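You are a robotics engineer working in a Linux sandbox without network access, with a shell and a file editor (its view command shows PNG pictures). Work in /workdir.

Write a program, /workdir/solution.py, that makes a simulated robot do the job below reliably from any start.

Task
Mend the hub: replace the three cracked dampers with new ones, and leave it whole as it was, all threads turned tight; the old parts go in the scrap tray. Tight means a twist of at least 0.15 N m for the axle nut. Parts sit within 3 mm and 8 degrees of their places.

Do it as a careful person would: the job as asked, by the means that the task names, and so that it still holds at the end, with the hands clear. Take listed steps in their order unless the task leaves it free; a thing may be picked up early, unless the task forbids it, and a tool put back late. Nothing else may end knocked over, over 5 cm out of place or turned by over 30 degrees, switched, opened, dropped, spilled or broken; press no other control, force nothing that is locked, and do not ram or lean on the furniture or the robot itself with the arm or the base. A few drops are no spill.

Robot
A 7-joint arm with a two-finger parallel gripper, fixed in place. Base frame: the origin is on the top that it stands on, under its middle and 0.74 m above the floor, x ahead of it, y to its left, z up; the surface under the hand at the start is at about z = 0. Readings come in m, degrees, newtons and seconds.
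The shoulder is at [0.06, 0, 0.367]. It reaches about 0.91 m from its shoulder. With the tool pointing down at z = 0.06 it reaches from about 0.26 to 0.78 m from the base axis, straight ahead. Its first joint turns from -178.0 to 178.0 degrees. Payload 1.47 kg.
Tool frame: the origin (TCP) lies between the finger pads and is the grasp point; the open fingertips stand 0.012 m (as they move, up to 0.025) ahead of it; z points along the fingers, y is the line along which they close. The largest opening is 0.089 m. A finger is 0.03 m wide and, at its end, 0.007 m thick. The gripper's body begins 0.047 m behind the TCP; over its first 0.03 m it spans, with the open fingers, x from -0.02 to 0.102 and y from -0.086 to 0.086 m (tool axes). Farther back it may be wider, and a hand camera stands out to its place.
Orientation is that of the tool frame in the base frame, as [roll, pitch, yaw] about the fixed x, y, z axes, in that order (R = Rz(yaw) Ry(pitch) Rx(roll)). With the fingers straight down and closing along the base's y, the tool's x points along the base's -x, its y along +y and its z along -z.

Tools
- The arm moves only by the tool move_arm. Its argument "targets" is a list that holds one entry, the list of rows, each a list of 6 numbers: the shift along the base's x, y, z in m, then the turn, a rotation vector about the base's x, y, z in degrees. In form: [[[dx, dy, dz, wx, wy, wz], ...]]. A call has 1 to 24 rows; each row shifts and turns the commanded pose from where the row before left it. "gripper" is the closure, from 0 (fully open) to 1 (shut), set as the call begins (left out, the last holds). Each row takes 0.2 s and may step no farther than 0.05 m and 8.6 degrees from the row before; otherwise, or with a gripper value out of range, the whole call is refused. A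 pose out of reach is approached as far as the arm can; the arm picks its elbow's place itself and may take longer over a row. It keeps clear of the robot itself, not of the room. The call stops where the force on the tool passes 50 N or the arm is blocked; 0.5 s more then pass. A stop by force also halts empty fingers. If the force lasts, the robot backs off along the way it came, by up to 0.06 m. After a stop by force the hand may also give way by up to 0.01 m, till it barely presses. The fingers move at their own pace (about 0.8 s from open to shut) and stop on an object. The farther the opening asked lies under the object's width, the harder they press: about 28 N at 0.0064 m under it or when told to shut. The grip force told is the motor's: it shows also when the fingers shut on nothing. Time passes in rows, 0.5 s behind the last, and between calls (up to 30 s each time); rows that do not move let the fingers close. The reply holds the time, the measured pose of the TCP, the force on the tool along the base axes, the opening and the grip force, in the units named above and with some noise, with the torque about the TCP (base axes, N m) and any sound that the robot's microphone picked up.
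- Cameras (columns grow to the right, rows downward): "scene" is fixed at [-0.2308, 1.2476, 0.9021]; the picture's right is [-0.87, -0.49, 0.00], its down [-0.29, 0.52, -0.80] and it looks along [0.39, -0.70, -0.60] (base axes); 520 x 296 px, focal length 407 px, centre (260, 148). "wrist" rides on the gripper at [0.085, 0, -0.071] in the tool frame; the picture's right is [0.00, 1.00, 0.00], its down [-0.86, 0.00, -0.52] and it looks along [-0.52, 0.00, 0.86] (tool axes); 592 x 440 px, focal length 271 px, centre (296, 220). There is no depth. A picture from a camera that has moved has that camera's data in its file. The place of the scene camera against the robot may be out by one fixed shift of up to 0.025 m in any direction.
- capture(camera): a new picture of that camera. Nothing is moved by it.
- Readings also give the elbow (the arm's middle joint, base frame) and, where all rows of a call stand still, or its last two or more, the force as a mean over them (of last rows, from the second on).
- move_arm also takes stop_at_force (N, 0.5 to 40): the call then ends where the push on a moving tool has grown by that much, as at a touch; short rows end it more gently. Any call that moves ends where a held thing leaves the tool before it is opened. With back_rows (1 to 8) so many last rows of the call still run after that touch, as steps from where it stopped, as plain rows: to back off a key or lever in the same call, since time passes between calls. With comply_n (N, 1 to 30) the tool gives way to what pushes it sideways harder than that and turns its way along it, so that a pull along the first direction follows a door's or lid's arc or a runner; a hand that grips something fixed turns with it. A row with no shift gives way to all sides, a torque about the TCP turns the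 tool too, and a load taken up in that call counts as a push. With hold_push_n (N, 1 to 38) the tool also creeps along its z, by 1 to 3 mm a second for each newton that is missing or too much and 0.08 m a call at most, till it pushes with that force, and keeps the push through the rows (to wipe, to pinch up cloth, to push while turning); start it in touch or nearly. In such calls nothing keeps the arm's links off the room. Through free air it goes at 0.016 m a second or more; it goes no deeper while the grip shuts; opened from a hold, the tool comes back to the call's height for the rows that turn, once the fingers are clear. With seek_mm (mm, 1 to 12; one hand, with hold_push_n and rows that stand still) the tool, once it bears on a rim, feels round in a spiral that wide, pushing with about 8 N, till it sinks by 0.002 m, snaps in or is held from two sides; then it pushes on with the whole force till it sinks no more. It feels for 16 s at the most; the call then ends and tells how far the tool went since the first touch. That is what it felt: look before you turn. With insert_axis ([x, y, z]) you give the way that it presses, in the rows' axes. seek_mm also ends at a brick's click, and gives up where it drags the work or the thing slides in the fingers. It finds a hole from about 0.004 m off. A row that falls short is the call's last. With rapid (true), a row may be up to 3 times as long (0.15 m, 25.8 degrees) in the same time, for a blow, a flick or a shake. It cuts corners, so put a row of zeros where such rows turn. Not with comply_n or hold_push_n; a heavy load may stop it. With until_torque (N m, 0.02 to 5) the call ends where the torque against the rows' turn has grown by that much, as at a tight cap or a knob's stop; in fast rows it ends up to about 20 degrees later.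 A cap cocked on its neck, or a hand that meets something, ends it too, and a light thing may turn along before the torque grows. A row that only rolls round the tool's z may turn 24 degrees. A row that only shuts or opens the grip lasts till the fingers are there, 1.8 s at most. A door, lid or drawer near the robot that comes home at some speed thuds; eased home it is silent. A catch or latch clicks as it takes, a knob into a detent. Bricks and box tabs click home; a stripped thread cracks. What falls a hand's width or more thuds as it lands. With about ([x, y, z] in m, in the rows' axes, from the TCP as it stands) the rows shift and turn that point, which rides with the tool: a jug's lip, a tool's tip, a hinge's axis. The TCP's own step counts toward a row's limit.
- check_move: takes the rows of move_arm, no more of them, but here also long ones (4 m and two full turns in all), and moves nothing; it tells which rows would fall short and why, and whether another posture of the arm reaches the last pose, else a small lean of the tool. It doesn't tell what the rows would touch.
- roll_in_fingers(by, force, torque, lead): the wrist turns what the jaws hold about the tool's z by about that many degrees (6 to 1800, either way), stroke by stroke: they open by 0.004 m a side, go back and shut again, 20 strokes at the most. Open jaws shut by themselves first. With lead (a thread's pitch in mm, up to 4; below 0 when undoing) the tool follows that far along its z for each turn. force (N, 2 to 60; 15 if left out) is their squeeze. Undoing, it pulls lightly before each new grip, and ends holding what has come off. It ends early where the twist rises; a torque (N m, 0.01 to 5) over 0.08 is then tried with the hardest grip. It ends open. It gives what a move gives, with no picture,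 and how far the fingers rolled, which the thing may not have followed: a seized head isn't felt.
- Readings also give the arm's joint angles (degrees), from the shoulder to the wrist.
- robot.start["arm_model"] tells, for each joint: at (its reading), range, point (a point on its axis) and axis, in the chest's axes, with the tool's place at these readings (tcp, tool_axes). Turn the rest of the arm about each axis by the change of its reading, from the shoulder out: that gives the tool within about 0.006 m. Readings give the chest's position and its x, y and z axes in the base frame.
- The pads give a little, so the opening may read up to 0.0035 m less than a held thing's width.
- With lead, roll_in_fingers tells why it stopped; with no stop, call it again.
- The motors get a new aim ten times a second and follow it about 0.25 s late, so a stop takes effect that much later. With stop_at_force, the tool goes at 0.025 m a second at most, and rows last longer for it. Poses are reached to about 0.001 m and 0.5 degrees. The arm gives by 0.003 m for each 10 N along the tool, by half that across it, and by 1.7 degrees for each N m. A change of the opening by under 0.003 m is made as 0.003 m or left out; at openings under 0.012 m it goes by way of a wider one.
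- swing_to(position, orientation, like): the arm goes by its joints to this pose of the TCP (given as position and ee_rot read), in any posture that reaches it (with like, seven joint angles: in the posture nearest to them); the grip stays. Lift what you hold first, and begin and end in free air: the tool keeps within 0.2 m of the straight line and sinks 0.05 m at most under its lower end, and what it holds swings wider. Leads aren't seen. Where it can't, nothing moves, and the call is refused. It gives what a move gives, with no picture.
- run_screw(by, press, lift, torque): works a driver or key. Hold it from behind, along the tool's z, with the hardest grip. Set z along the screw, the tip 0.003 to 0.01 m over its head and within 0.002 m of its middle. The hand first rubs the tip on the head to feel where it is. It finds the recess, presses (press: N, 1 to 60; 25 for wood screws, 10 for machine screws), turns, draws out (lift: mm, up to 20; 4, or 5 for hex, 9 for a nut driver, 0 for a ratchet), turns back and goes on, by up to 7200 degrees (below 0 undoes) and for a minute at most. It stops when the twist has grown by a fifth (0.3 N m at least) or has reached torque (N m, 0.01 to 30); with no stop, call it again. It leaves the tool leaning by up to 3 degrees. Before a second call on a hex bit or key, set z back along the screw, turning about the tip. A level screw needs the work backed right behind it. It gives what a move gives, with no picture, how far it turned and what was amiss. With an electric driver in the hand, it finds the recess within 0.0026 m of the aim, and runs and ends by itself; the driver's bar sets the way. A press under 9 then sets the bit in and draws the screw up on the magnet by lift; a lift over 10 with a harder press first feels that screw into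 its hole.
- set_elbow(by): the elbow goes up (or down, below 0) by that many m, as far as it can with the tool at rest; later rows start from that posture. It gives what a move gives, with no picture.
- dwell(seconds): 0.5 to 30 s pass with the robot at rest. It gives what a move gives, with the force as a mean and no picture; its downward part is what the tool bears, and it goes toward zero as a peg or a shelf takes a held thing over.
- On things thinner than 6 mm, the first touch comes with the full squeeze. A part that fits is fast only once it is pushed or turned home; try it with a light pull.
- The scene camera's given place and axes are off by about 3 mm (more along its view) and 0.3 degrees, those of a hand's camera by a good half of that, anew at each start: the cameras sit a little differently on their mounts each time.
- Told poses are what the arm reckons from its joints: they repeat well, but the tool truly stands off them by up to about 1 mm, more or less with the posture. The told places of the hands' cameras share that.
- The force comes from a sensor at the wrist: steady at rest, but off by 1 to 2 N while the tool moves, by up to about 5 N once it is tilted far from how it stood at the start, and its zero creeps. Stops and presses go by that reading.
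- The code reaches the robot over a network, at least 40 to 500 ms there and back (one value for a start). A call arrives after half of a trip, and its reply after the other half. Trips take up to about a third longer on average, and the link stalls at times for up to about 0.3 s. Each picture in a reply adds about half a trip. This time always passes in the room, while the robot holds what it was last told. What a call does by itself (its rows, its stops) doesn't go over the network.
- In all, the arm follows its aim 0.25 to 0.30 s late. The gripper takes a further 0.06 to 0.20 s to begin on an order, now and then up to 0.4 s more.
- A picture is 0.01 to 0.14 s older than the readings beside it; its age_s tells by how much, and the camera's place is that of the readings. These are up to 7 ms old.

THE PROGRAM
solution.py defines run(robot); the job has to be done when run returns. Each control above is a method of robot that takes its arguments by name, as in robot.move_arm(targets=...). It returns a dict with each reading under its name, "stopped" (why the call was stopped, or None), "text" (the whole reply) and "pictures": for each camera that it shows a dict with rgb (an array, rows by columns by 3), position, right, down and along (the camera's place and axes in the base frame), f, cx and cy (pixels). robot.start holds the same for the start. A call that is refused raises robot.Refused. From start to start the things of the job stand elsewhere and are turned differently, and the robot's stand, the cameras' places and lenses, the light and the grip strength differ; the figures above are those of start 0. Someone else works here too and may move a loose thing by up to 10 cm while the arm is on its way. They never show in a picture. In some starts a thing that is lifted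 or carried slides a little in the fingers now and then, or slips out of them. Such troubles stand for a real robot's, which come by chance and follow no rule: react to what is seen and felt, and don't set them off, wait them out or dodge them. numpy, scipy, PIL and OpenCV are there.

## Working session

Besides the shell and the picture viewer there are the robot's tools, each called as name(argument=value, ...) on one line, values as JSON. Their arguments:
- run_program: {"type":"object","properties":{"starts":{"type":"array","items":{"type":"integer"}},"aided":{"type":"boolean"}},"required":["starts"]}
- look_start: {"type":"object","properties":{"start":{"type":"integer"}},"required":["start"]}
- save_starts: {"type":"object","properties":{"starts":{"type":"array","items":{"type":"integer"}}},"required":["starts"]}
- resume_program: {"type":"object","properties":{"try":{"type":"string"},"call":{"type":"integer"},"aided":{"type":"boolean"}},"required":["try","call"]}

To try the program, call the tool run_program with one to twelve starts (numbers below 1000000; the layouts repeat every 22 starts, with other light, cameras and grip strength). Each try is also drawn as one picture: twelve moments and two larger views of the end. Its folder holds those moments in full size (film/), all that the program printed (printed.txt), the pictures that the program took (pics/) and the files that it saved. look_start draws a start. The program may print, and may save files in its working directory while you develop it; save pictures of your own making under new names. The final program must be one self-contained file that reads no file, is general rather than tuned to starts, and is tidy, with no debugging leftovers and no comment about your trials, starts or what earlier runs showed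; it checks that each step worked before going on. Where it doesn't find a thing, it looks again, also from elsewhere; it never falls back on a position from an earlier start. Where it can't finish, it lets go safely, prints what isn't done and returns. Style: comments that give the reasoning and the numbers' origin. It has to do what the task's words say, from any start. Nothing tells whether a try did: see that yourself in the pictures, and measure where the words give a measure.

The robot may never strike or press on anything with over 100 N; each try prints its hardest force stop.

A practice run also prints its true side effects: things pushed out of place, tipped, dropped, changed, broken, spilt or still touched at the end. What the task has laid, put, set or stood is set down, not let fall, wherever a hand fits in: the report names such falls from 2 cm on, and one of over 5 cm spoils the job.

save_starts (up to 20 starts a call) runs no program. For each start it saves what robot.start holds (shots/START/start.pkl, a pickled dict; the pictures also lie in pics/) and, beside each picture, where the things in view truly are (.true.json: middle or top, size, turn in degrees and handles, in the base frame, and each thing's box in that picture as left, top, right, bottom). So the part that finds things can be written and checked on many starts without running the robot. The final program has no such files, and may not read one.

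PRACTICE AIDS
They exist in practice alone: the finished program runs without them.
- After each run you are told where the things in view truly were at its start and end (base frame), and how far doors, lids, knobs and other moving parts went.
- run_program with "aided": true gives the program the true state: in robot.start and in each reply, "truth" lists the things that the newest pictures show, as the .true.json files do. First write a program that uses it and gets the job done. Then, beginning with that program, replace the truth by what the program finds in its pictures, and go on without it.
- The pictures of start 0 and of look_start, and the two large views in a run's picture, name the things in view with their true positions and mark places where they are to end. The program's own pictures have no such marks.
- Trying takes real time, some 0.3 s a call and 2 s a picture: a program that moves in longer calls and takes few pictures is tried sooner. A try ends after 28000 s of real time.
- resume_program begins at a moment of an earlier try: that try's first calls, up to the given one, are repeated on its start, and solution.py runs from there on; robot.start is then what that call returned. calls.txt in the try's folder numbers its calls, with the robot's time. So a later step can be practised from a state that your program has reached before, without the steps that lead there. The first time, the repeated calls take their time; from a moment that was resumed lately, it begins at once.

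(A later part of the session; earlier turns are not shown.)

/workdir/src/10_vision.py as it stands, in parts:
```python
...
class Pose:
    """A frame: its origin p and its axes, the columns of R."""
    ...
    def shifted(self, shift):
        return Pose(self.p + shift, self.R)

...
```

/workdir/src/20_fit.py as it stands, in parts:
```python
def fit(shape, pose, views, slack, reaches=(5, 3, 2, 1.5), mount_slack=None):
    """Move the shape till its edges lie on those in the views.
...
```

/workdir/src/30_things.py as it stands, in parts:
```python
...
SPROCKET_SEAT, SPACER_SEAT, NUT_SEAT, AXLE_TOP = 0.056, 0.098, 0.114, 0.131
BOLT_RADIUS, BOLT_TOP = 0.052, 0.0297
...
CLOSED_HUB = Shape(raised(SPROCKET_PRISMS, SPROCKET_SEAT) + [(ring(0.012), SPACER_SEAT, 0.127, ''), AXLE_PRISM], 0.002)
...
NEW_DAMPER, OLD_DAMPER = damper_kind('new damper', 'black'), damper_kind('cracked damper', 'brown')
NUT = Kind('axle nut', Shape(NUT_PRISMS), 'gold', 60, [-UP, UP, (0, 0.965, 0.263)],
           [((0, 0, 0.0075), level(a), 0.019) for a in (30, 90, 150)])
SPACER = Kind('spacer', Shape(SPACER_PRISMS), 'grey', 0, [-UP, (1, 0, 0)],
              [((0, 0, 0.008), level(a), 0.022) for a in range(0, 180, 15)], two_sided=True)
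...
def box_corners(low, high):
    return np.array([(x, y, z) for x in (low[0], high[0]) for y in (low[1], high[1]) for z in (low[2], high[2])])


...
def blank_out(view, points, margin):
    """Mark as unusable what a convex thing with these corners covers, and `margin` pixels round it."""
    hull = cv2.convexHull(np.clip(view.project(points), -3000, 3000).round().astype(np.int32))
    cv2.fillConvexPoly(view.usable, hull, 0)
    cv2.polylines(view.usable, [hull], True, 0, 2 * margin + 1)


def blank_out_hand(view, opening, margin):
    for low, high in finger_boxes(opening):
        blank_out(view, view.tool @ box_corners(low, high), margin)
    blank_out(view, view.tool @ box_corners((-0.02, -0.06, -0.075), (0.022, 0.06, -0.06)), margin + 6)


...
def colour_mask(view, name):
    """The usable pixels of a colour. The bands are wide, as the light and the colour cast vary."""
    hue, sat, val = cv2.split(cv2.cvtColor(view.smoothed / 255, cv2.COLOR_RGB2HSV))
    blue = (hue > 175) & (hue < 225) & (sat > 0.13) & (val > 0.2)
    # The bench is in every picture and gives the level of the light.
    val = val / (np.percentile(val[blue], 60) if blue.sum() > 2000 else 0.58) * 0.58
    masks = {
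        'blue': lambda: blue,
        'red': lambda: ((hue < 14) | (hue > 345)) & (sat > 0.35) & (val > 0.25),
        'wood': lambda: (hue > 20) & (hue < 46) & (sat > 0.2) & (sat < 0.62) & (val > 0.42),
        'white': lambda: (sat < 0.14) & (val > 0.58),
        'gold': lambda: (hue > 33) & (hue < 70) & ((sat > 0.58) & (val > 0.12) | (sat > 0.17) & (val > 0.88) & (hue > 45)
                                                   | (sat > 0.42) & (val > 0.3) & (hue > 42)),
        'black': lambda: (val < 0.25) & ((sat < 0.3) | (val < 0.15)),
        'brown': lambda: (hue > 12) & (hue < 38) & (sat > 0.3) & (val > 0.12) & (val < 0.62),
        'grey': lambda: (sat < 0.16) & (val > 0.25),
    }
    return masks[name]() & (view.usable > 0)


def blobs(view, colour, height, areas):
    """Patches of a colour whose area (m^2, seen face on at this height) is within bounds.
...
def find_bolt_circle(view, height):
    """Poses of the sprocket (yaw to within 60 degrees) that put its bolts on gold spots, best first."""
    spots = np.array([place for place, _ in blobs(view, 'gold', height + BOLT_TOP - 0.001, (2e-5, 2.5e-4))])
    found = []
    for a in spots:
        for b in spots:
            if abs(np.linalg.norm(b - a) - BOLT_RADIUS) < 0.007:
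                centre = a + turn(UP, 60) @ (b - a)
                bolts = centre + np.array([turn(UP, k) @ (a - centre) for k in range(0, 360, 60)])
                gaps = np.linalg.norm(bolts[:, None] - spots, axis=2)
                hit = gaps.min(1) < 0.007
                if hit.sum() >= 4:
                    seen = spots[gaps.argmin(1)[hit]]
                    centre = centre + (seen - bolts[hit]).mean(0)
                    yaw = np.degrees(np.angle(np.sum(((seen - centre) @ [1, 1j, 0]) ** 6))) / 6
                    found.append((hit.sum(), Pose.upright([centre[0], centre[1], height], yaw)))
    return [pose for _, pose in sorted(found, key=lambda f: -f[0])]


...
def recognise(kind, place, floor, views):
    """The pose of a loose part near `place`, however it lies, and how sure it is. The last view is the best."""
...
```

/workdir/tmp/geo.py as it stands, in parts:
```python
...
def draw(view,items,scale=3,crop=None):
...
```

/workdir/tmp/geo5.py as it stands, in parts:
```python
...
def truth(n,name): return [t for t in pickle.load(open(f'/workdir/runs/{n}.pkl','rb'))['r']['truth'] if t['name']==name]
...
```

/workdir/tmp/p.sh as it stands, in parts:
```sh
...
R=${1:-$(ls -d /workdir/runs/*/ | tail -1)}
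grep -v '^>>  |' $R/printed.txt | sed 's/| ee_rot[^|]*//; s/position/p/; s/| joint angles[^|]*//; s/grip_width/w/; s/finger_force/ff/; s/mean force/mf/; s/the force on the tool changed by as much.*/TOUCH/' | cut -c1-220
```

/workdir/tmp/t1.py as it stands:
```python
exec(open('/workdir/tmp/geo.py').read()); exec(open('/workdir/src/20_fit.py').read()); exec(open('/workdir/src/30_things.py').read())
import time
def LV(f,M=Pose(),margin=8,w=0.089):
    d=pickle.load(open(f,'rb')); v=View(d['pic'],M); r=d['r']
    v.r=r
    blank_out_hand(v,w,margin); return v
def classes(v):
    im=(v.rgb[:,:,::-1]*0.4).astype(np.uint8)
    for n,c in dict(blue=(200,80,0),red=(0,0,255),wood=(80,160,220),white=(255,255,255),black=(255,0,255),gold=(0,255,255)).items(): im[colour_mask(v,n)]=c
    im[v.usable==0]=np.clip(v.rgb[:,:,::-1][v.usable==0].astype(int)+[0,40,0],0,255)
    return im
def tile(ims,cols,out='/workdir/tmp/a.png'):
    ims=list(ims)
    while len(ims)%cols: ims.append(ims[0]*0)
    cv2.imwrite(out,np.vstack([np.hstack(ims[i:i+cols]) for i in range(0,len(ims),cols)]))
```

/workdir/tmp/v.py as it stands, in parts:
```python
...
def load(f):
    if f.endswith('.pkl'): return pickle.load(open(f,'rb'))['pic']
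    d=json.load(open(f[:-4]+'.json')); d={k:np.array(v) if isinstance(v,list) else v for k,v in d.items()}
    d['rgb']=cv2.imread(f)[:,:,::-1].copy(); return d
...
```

View /workdir/tmp/a.png

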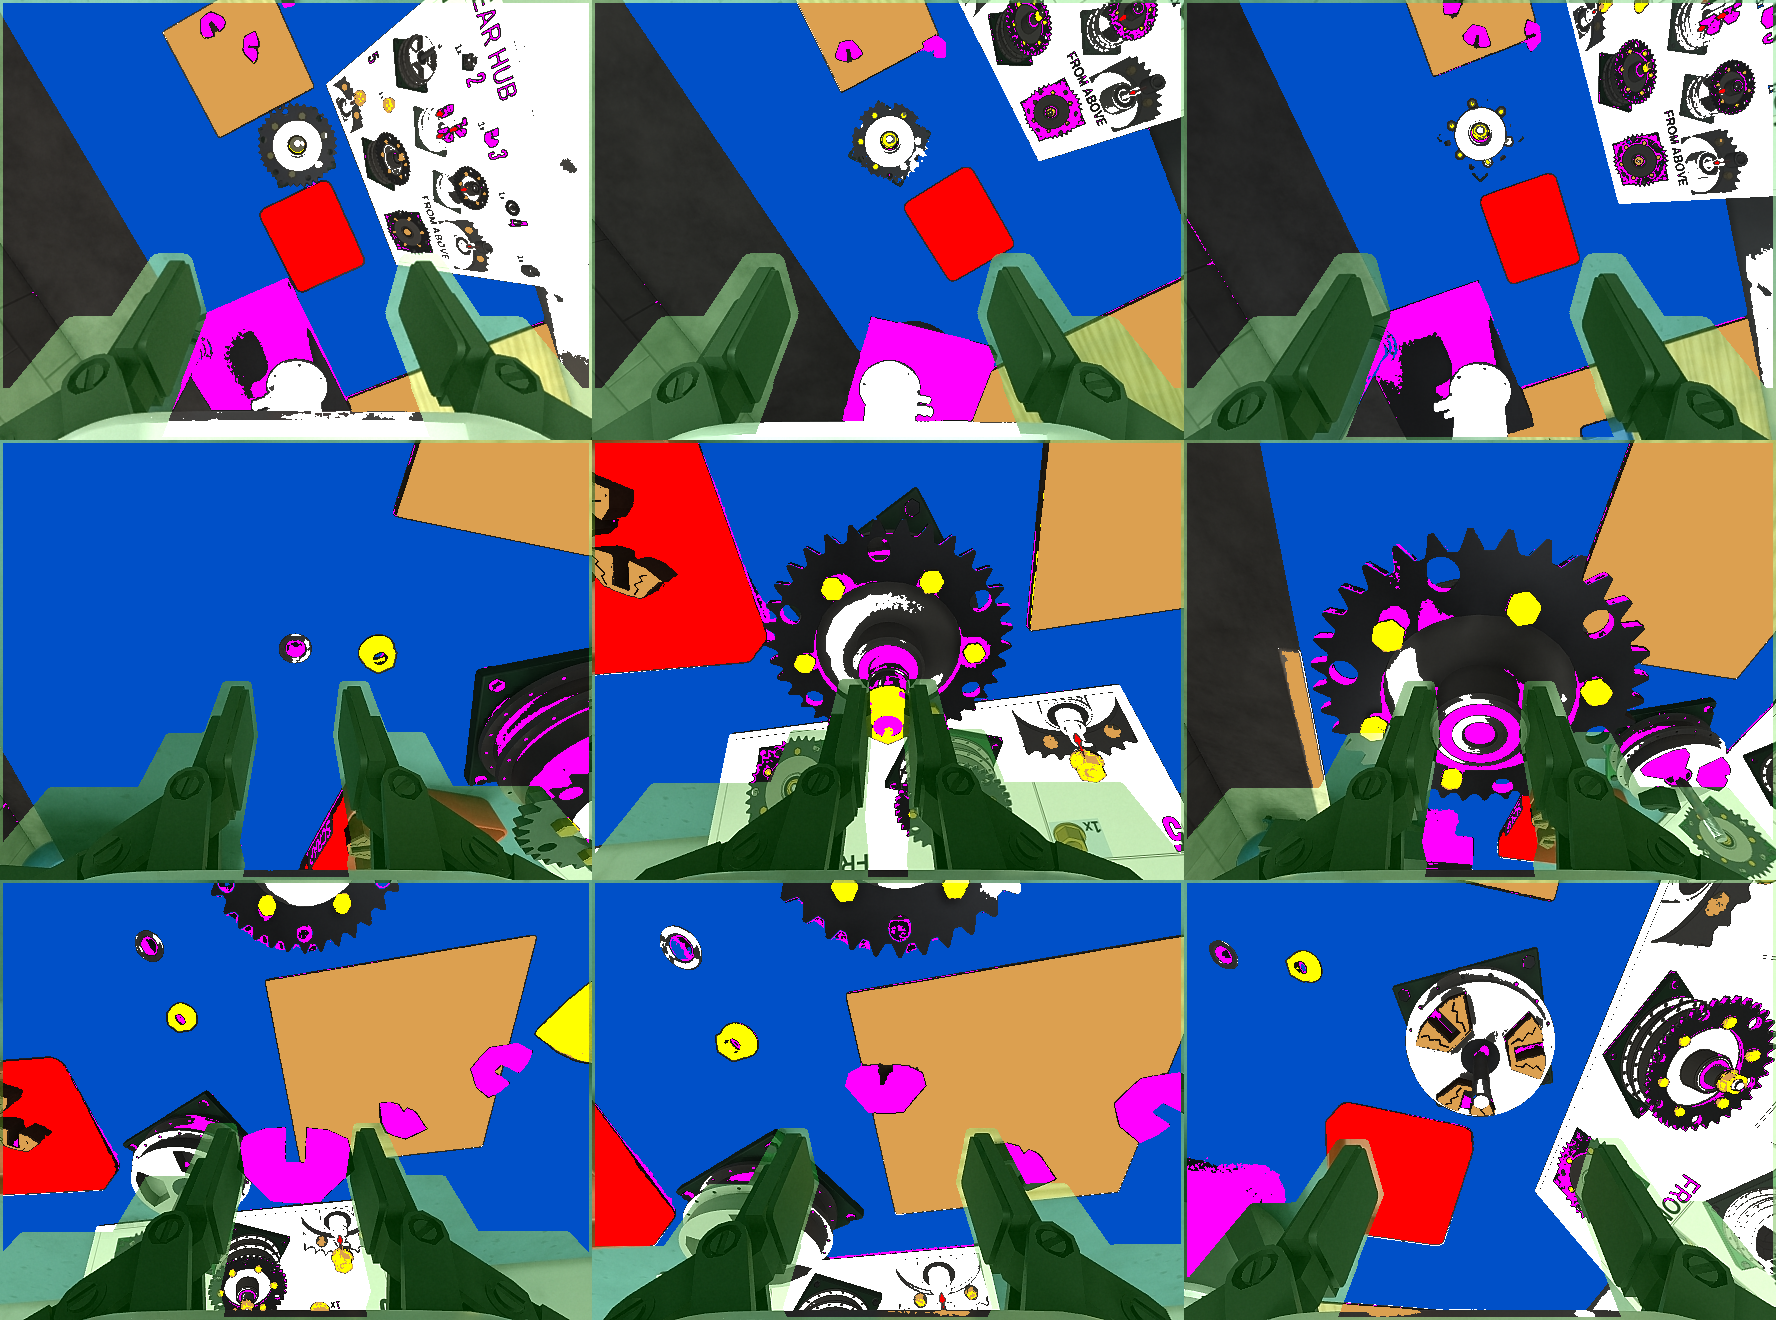

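```bash
cd /workdir && python3 - <<'E'
s=open('/workdir/src/30_things.py').read()
s=s.replace("""    blank_out(view, view.tool @ box_corners((-0.02, -0.06, -0.075), (0.022, 0.06, -0.06)), margin + 6)
""","""    view.usable[-45:] = 0  # the gripper's body
""")
a=s.index("    blue = (hue > 175)"); b=s.index("    return masks[name]()")
s=s[:a]+'''    blue = (hue > 175) & (hue < 220) & (sat > 0.13) & (val > 0.15)
    # The bench fills much of every picture and gives the level of the light.
    val = val / (np.percentile(val[blue], 60) if blue.sum() > 2000 else 0.58) * 0.58
    masks = {
        'blue': lambda: blue & (val > 0.2),
        'red': lambda: ((hue < 14) | (hue > 345)) & (sat > 0.35) & (val > 0.25),
        'wood': lambda: (hue > 20) & (hue < 46) & (sat > 0.2) & (sat < 0.62) & (val > 0.42),
        'white': lambda: (sat < 0.14) & (val > 0.58),
        'gold': lambda: (hue > 33) & (hue < 70) & (val > 0.12) & (sat > np.interp(hue, [38, 46], [0.58, 0.2])),
        'warm': lambda: view.smoothed[..., :2].min(2) - view.smoothed[..., 2] > 18,
        'black': lambda: (val < 0.25) & ((sat < 0.3) | (val < 0.15)),
        'brown': lambda: (hue > 12) & (hue < 38) & (sat > 0.3) & (val > 0.12) & (val < 0.62),
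        'grey': lambda: (sat < 0.16) & (val > 0.25),
    }
'''+s[b:]
s=s.replace("blobs(view, 'gold', height + BOLT_TOP - 0.001, (2e-5, 2.5e-4))","blobs(view, 'warm', height + BOLT_TOP - 0.001, (2e-5, 3e-4))")
open('/workdir/src/30_things.py','w').write(s)
E
cat > tmp/t3.py <<'E'
exec(open('/workdir/tmp/t1.py').read())
MS=[0.002,0.002,0.003,0.2,0.2,0.2]
ims=[]
rng=np.random.default_rng(0)
for s in (2,8,10,14):
    T=pickle.load(open(f'/workdir/runs/013_start{s}/truth.pk','rb')); g=lambda n:[t for t in T.values() if t['name']==n]
    hub=g('rear hub')[0]['centre']
    print([[((p.p-hub)[:2]*1000).round().tolist()+[round(float(p.yaw))] for p in find_bolt_circle(LV(f'/workdir/runs/013_start{s}/{n}.pkl'),SPROCKET_SEAT)][:1] for n in 's0 s1 s2 s3 h0 h1 h4'.split()])
    vs=[LV(f'/workdir/runs/013_start{s}/h{i}.pkl') for i in (0,4,5)]
    p=find_bolt_circle(vs[0],SPROCKET_SEAT)[0].shifted([0,0,-SPROCKET_SEAT])
    p,q,M=fit(CLOSED_HUB,p,vs,[.005,.005,0,0,0,3],(8,6,4,3,2,1.5),MS); print(q,M.p)
    for i,t in enumerate(g('new damper')):
        views=[LV(f'/workdir/runs/013_start{s}/d{i}{j}.pkl',M,3) for j in (0,1)]
        for vv in (views,views[1:]):
            t0=time.time()
            p,sc=recognise(NEW_DAMPER,t['centre']+rng.normal(0,0.005,3),0.005,vv)
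            print(s,i,(((p@NEW_DAMPER.middle)-t['centre'])*1000).round(1),'yaw',round(p.yaw,1),t['yaw'],'tilt',round(p.tilt,1),t['tilt'],'score',round(sc,2),'t',round(time.time()-t0,1))
            if len(vv)==2: ims+=[draw(v,[(NEW_DAMPER.shape,p)],3,220) for v in vv]
M=Pose(*pickle.load(open('/workdir/tmp/mount0.pk','rb')))
for kind,ns,w in ((NUT,('012_start0/sp_above','012_start0/nut_above'),0.04),(SPACER,('010_start0/n0_up','012_start0/sp_above'),0.04),(NUT,('008_start0/in_a',),0.089),(SPACER,('008_start0/in_a',),0.089),(NUT,('008_start0/in_c',),0.089),(SPACER,('008_start0/in_c',),0.089)):
    vv=[LV(f'/workdir/runs/{n}.pkl',M,3,w) for n in ns]
    t=[t for t in vv[-1].r['truth'] if kind.name in t['name']][0]
    print([(p[:2].round(3).tolist(),round(float(k),2)) for p,k in blobs(vv[-1],kind.colour,0.012,(8e-5,1.2e-3)) if k>0.4])
    p,sc=recognise(kind,t['centre']+rng.normal(0,0.005,3),0.0,vv)
    print(kind.name,(((p@kind.middle)-t['centre'])*1000).round(1),'yaw',round(p.yaw,1),t['yaw'],'tilt',round(p.tilt,1),t['tilt'],'score',round(sc,2))
    ims+=[draw(v,[(kind.shape,p)],4,220) for v in vv]
tile(ims,8)
E
OMP_NUM_THREADS=1 python3 tmp/t3.py
```

```text
[[[-1.0, -1.0, 18]], [], [[-1.0, 1.0, 18]], [], [[-2.0, 0.0, 18]], [[1.0, 3.0, 18]], [[2.0, 0.0, 18]]]
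0.8130075804860023 [ 7.44208123e-05 -1.93427321e-03 -1.46111196e-03]
2 0 [0.5 1.5 0.9] yaw -65.5 -66.0 tilt 1.9 0 score 0.76 t 0.7
2 0 [ 1.   1.6 -2.7] yaw -65.7 -66.0 tilt 2.0 0 score 0.87 t 0.6
2 1 [ 1.   1.7 -1.2] yaw -56.6 -57.0 tilt 2.0 0 score 0.81 t 0.7
2 1 [ 1.1  1.9 -2.5] yaw -56.7 -57.0 tilt 2.8 0 score 0.88 t 0.6
2 2 [0.  0.9 1. ] yaw -32.4 -141.0 tilt 91.4 90 score 0.78 t 0.7
2 2 [ 0.1  0.9 -0.9] yaw 35.3 -141.0 tilt 89.8 90 score 0.84 t 0.6
[[[0.0, -1.0, -5]], [[1.0, -2.0, -7]], [[1.0, -0.0, -4]], [[-1.0, 1.0, -6]], [[1.0, -1.0, -5]], [[-2.0, -1.0, -5]], [[-2.0, 1.0, -5]]]
0.8078569294473045 [-0.00128407  0.00161122 -0.0010934 ]
8 0 [-3.1  2.6 -2. ] yaw 80.8 112.0 tilt 89.9 90 score 0.5 t 0.7
8 0 [-3.3  2.3 -0. ] yaw 121.7 112.0 tilt 89.2 90 score 0.83 t 0.6
8 1 [0.6 0.8 2.8] yaw -82.9 -83.0 tilt 2.1 0 score 0.75 t 0.7
8 1 [ 1.   1.7 -2.6] yaw -83.4 -83.0 tilt 1.9 0 score 0.84 t 0.6
8 2 [ 0.1  0.7 -0.9] yaw -33.4 -33.0 tilt 2.2 0 score 0.74 t 0.7
8 2 [-0.7  0.4  0.9] yaw -32.5 -33.0 tilt 0.9 0 score 0.85 t 0.6
[[[-0.0, 3.0, 16]], [], [[-1.0, 1.0, 15]], [[0.0, 2.0, 15]], [[-1.0, 2.0, 15]], [[-0.0, 1.0, 15]], [[-1.0, 0.0, 15]]]
0.8284335292731644 [-0.00049282 -0.00136573 -0.00275097]
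10 0 [ 0.2 -0.4 -2.5] yaw 114.8 115.0 tilt 4.3 0 score 0.74 t 0.8
10 0 [-0.   0.4 -4.5] yaw 114.9 115.0 tilt 3.2 0 score 0.84 t 0.6
10 1 [-0.5  0.6 -1.5] yaw 157.9 159.0 tilt 2.1 0 score 0.78 t 0.7
10 1 [-0.6  1.5  2.9] yaw 159.4 159.0 tilt 1.6 0 score 0.87 t 0.6
10 2 [-0.1  0.7 -0.2] yaw 75.8 76.0 tilt 17.0 17 score 0.78 t 0.7
10 2 [-1.3  2.6  4.7] yaw 75.2 76.0 tilt 4.3 17 score 0.76 t 0.6
[[[-0.0, -2.0, 25]], [[-1.0, 0.0, 23]], [[-1.0, -4.0, 25]], [[4.0, -2.0, 25]], [[-0.0, -2.0, 25]], [[1.0, 2.0, 25]], [[5.0, -0.0, 25]]]
0.820461753212591 [ 0.00096498 -0.00183685  0.00479527]
14 0 [1.4 0.9 1. ] yaw -121.0 -122.0 tilt 2.5 0 score 0.73 t 0.7
14 0 [ 1.8  1.4 -3.5] yaw -121.6 -122.0 tilt 2.4 0 score 0.85 t 0.6
14 1 [1.1 1.3 0.1] yaw 132.4 132.0 tilt 1.4 0 score 0.83 t 0.7
14 1 [ 1.1  1.4 -1.2] yaw 132.4 132.0 tilt 1.3 0 score 0.9 t 0.6
14 2 [2.2 1.3 0.7] yaw 172.9 173.0 tilt 17.8 19 score 0.76 t 0.7
14 2 [ 1.2 -0.6  1.5] yaw 173.6 173.0 tilt 6.4 19 score 0.67 t 0.6
[([0.199, 0.424], 1.0)]
axle nut [ 0.  -1.4 -0.1] yaw -19.8 100.0 tilt 0.3 0 score 0.81
[([0.142, 0.419], 0.87), ([-0.102, 0.209], 0.46), ([0.21, 0.22], 0.61)]
spacer [ 0.  -0.7 -0.1] yaw -1.6 -67.0 tilt 3.4 0 score 0.52
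[([0.204, 0.423], 1.0)]
axle nut [-0.3 -0.6 -0.6] yaw 38.8 100.0 tilt 1.3 0 score 0.71
[([0.138, 0.421], 0.89), ([0.645, 0.383], 0.4), ([0.21, 0.257], 0.9), ([0.349, 0.137], 0.96)]
spacer [-3.4 -1.  -5. ] yaw 0.2 -67.0 tilt 0.7 0 score 0.6
[([0.204, 0.42], 1.0)]
axle nut [ 0.  -1.1  0.4] yaw -18.6 100.0 tilt 1.2 0 score 0.74
[([0.314, 0.499], 0.85), ([0.138, 0.421], 0.9), ([0.324, 0.412], 0.8), ([0.407, 0.402], 0.79), ([0.358, 0.34], 0.6)]
spacer [-2.5 -0.2 -2.4] yaw -0.6 -67.0 tilt 1.9 0 score 0.66
```

View /workdir/tmp/a.png

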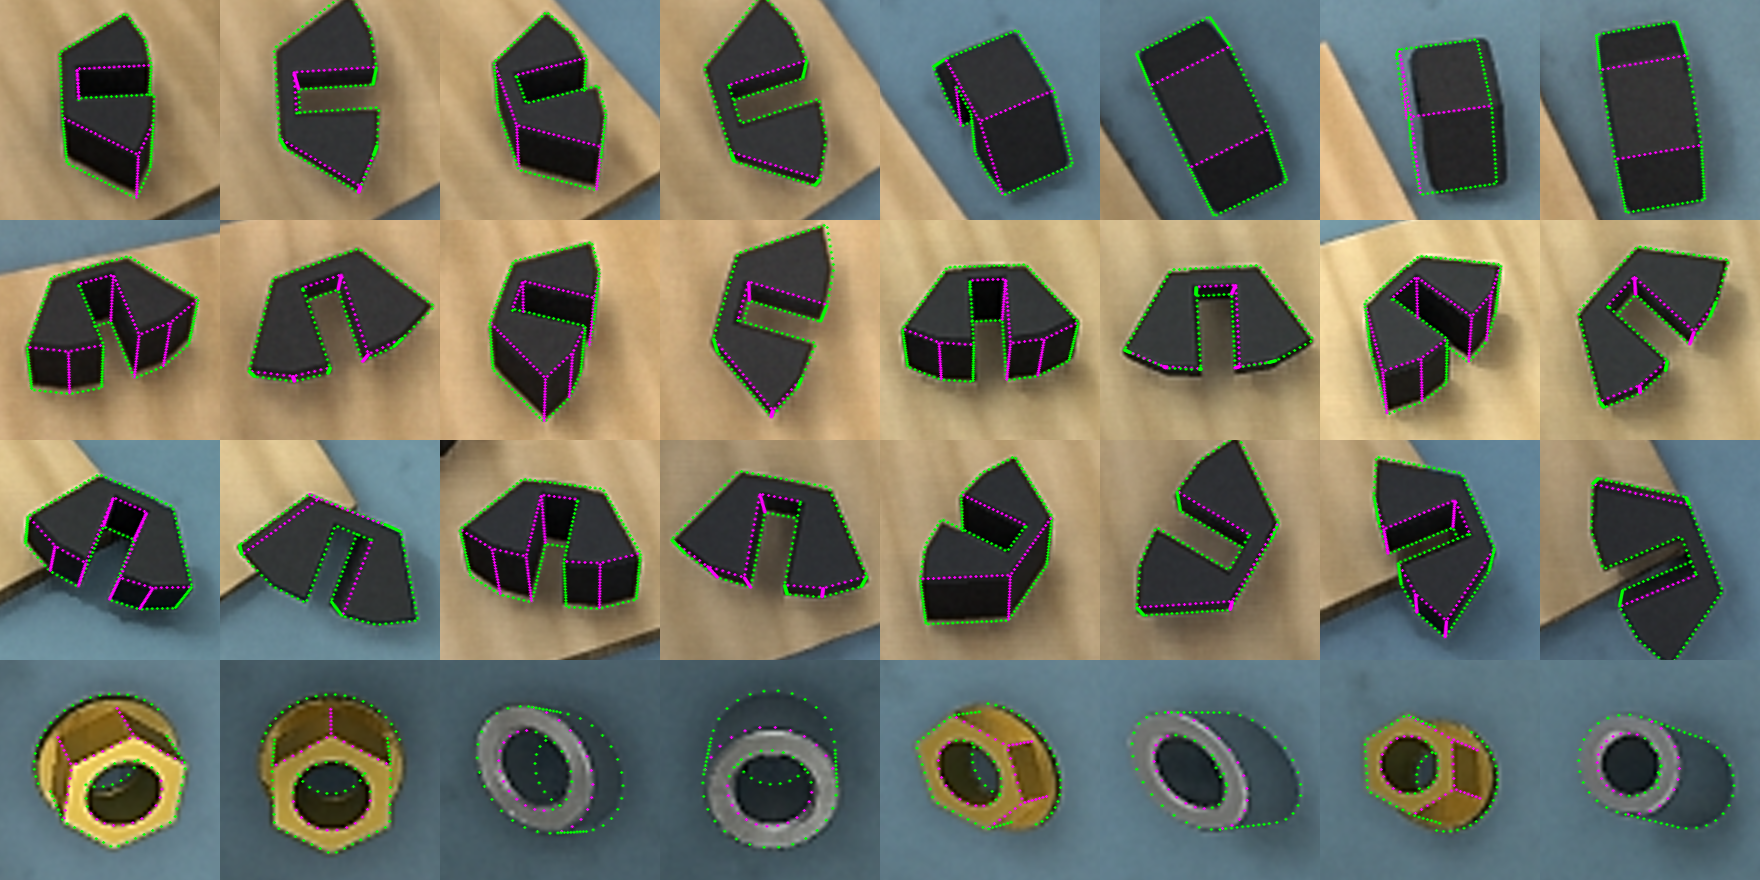

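```bash
cd /workdir && python3 - <<'E'
import pickle
for n in ('s1','s3','d00','d01','d10'):
    d=pickle.load(open(f'runs/013_start8/{n}.pkl','rb')); print(n,d['pic']['age_s'],[t['centre'] for t in d['r']['truth'] if t['name']=='new damper'])
E
tail -8 runs/013_start8/printed.txt | cut -c1-200; grep -h -o 'stopped in row.*' runs/01[012]_start0/printed.txt | sort | uniq -c | cut -c1-300; grep -h 'moment' runs/012_start0/printed.txt | tail -22 | sed 's/| joint angles[^|]*//' | cut -c1-260
```

```text
s1 0.101 [[0.368, 0.718, 0.014], [0.213, 0.721, 0.021], [0.264, 0.655, 0.021]]
s3 0.106 [[0.368, 0.718, 0.014], [0.213, 0.721, 0.021], [0.264, 0.655, 0.021]]
d00 0.113 [[0.368, 0.718, 0.014], [0.213, 0.721, 0.021], [0.264, 0.655, 0.021]]
d01 0.124 [[0.368, 0.718, 0.014], [0.213, 0.721, 0.021], [0.264, 0.655, 0.021]]
d10 0.121 [[0.368, 0.718, 0.014], [0.213, 0.721, 0.021], [0.264, 0.655, 0.021]]
turn 26.0 [0.2658, 0.4471, 0.1446] [77.9, 21.1, -12.7, 123.3, 7.8, 36.4, 54.6] None []
 28.3 [0.2662, 0.4469, 0.2491] [70.0, 9.3, -4.9, 119.0, 0.9, 51.6, -0.5] None []
 30.4 [0.3116, 0.5871, 0.1129] [61.3, 50.1, 7.2, 120.2, 3.6, -45.2, -7.5] None []
 31.9 [0.337, 0.6459, 0.1461] [71.4, 44.1, -4.6, 95.9, 10.2, 12.4, -7.3] None []
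 33.4 [0.1833, 0.5819, 0.1199] [67.5, 46.3, 12.5, 130.0, 4.9, -50.7, -11.4] None []
 34.9 [0.1966, 0.645, 0.1536] [85.6, 36.7, -6.5, 108.1, 17.1, 7.7, -13.1] None []
 36.4 [0.2222, 0.5195, 0.1204] [59.1, 44.2, 15.1, 139.8, 4.7, -58.0, -12.3] None []
 37.9 [0.2411, 0.5803, 0.1542] [80.0, 29.7, -4.7, 120.6, 22.1, 1.7, -18.1] None []
      1 stopped in row 10: the torque grew by the amount asked; the commanded pose is now the measured one
      2 stopped in row 11: the force on the tool changed by as much as was asked; the commanded pose now lies on the row's line, as far along as the tool got
      1 stopped in row 18: the force on the tool changed by as much as was asked; the commanded pose now lies on the row's line, as far along as the tool got
      1 stopped in row 24: the force on the tool changed by as much as was asked; the commanded pose now lies on the row's line, as far along as the tool got
      3 stopped in row 6: the force on the tool changed by as much as was asked; the commanded pose now lies on the row's line, as far along as the tool got
>> return | t: 506.4 | position: [0.3618, 0.3853, 0.1423] | ee_rot: [-179.9, 0.2, 170.2] | force: [0.6, 0.3, 0.1] | moment: [-0.05, 0.09, 0.0] | grip_width: 0.0324 | finger_force: 0.1 
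>> grip | t: 507.8 | position: [0.3621, 0.3856, 0.1438] | ee_rot: [180.0, 0.3, 170.0] | force: [0.2, 0.4, 2.5] | mean force: [0.39, 0.26, 1.69] | moment: [-0.11, 0.1, 0.01] | grip_width: 0.0192 | finger_force: 28.5 
>> do | t: 510.5 | position: [0.3628, 0.3851, 0.1431] | ee_rot: [-179.9, -0.1, -69.9] | force: [1.2, -1.2, 4.1] | moment: [-0.05, 0.17, 0.01] | grip_width: 0.0188 | finger_force: 28.0 
>> grip | t: 512.6 | position: [0.3628, 0.385, 0.143] | ee_rot: [-179.9, -0.1, -69.9] | force: [1.1, 0.5, -0.5] | mean force: [0.93, 0.61, -0.4] | moment: [-0.07, 0.15, 0.0] | grip_width: 0.0324 | finger_force: 0.1 
>> return | t: 515.4 | position: [0.3623, 0.3854, 0.1413] | ee_rot: [-179.7, 0.0, 170.4] | force: [0.9, 0.7, -0.4] | moment: [-0.1, 0.12, -0.02] | grip_width: 0.0324 | finger_force: 0.0 
>> grip | t: 516.7 | position: [0.3623, 0.3856, 0.143] | ee_rot: [-179.8, 0.1, 170.2] | force: [0.0, -0.5, 2.6] | mean force: [0.4, 0.01, 1.17] | moment: [-0.03, 0.02, -0.02] | grip_width: 0.0192 | finger_force: 27.7 
>> do | t: 519.5 | position: [0.3626, 0.3854, 0.1422] | ee_rot: [-179.9, 0.0, -70.0] | force: [1.5, -1.3, 4.2] | moment: [-0.09, 0.09, 0.0] | grip_width: 0.0192 | finger_force: 28.3 
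>> grip | t: 521.5 | position: [0.3625, 0.3854, 0.142] | ee_rot: [-179.8, -0.1, -70.1] | force: [0.5, 0.1, -0.3] | mean force: [0.71, 0.42, 0.1] | moment: [-0.02, 0.06, -0.01] | grip_width: 0.0324 | finger_force: 0.0 
>> return | t: 524.3 | position: [0.3618, 0.3851, 0.1406] | ee_rot: [-179.7, 0.2, 170.3] | force: [0.4, -0.5, 0.3] | moment: [0.06, 0.05, -0.01] | grip_width: 0.0324 | finger_force: 0.1 
>> grip | t: 525.8 | position: [0.3618, 0.3859, 0.1422] | ee_rot: [-179.9, 0.2, 170.1] | force: [-1.0, -2.0, 4.5] | mean force: [-0.06, -0.73, 2.19] | moment: [0.01, 0.09, -0.02] | grip_width: 0.0188 | finger_force: 28.1 
>> tight | t: 531.4 | position: [0.3633, 0.3853, 0.1418] | ee_rot: [-180.0, 0.0, -22.2] | force: [3.8, 0.8, 2.0] | moment: [-0.13, 0.1, 0.0] | grip_width: 0.0188 | finger_force: 28.5 
>> grip | t: 532.8 | position: [0.3617, 0.3856, 0.1404] | ee_rot: [180.0, 0.0, -21.8] | force: [0.6, 0.4, 0.0] | mean force: [1.31, 0.28, 0.79] | moment: [-0.05, 0.08, -0.01] | grip_width: 0.0324 | finger_force: 0.0 
>> return | t: 535.2 | position: [0.3617, 0.3858, 0.1405] | ee_rot: [-180.0, 0.2, 158.4] | force: [0.7, 0.4, 0.1] | moment: [-0.05, 0.09, -0.01] | grip_width: 0.0324 | finger_force: 0.1 
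>> grip | t: 536.5 | position: [0.3618, 0.3859, 0.1416] | ee_rot: [180.0, 0.2, 158.2] | force: [0.1, -0.5, 2.8] | mean force: [0.18, -0.27, 2.09] | moment: [-0.06, 0.05, 0.02] | grip_width: 0.0188 | finger_force: 27.5 
>> tight | t: 539.2 | position: [0.3625, 0.3858, 0.1414] | ee_rot: [180.0, 0.1, 90.4] | force: [1.6, 0.7, 0.6] | moment: [-0.06, 0.09, -0.26] | grip_width: 0.0192 | finger_force: 28.1 | stopped in row 10: the torque grew by the amount asked; the commanded pose
>> dwell | t: 541.2 | position: [0.3626, 0.3858, 0.1414] | ee_rot: [180.0, 0.1, 90.9] | force: [1.0, -0.8, -0.9] | mean force: [0.95, -0.83, 0.26] | moment: [0.03, -0.04, -0.08] | grip_width: 0.0192 | finger_force: 27.4 
>> more | t: 542.6 | position: [0.3626, 0.386, 0.1414] | ee_rot: [180.0, 0.1, 89.2] | force: [0.4, 0.2, 0.2] | mean force: [0.99, 0.07, -0.09] | moment: [0.03, 0.1, 0.16] | grip_width: 0.0192 | finger_force: 27.9 
>> more | t: 544.2 | position: [0.3626, 0.386, 0.1414] | ee_rot: [180.0, 0.1, 87.5] | force: [0.5, 0.2, 0.7] | mean force: [0.76, 0.18, 0.34] | moment: [-0.07, -0.04, 0.25] | grip_width: 0.0192 | finger_force: 27.8 
>> more | t: 545.9 | position: [0.3626, 0.386, 0.1414] | ee_rot: [180.0, 0.0, 85.3] | force: [0.6, -0.3, 0.5] | mean force: [1.06, -0.1, 0.03] | moment: [0.07, 0.17, 0.27] | grip_width: 0.0192 | finger_force: 28.2 
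>> more | t: 547.5 | position: [0.3626, 0.3861, 0.1414] | ee_rot: [-180.0, 0.0, 83.5] | force: [1.1, 0.2, 0.0] | mean force: [1.22, -0.03, -0.02] | moment: [0.05, 0.17, 0.36] | grip_width: 0.0192 | finger_force: 28.0 
>> grip | t: 549.2 | position: [0.3626, 0.3861, 0.1413] | ee_rot: [180.0, 0.0, 82.8] | force: [0.6, 0.5, -0.3] | mean force: [0.71, 0.27, -0.08] | moment: [-0.07, 0.08, -0.01] | grip_width: 0.0404 | finger_force: 0.0 
>>  | t: 550.4 | position: [0.3612, 0.3857, 0.1995] | ee_rot: [180.0, 0.0, 82.8] | force: [0.6, -0.2, -0.6] | moment: [0.04, 0.07, -0.01] | grip_width: 0.0404 | finger_force: 0.0 
```

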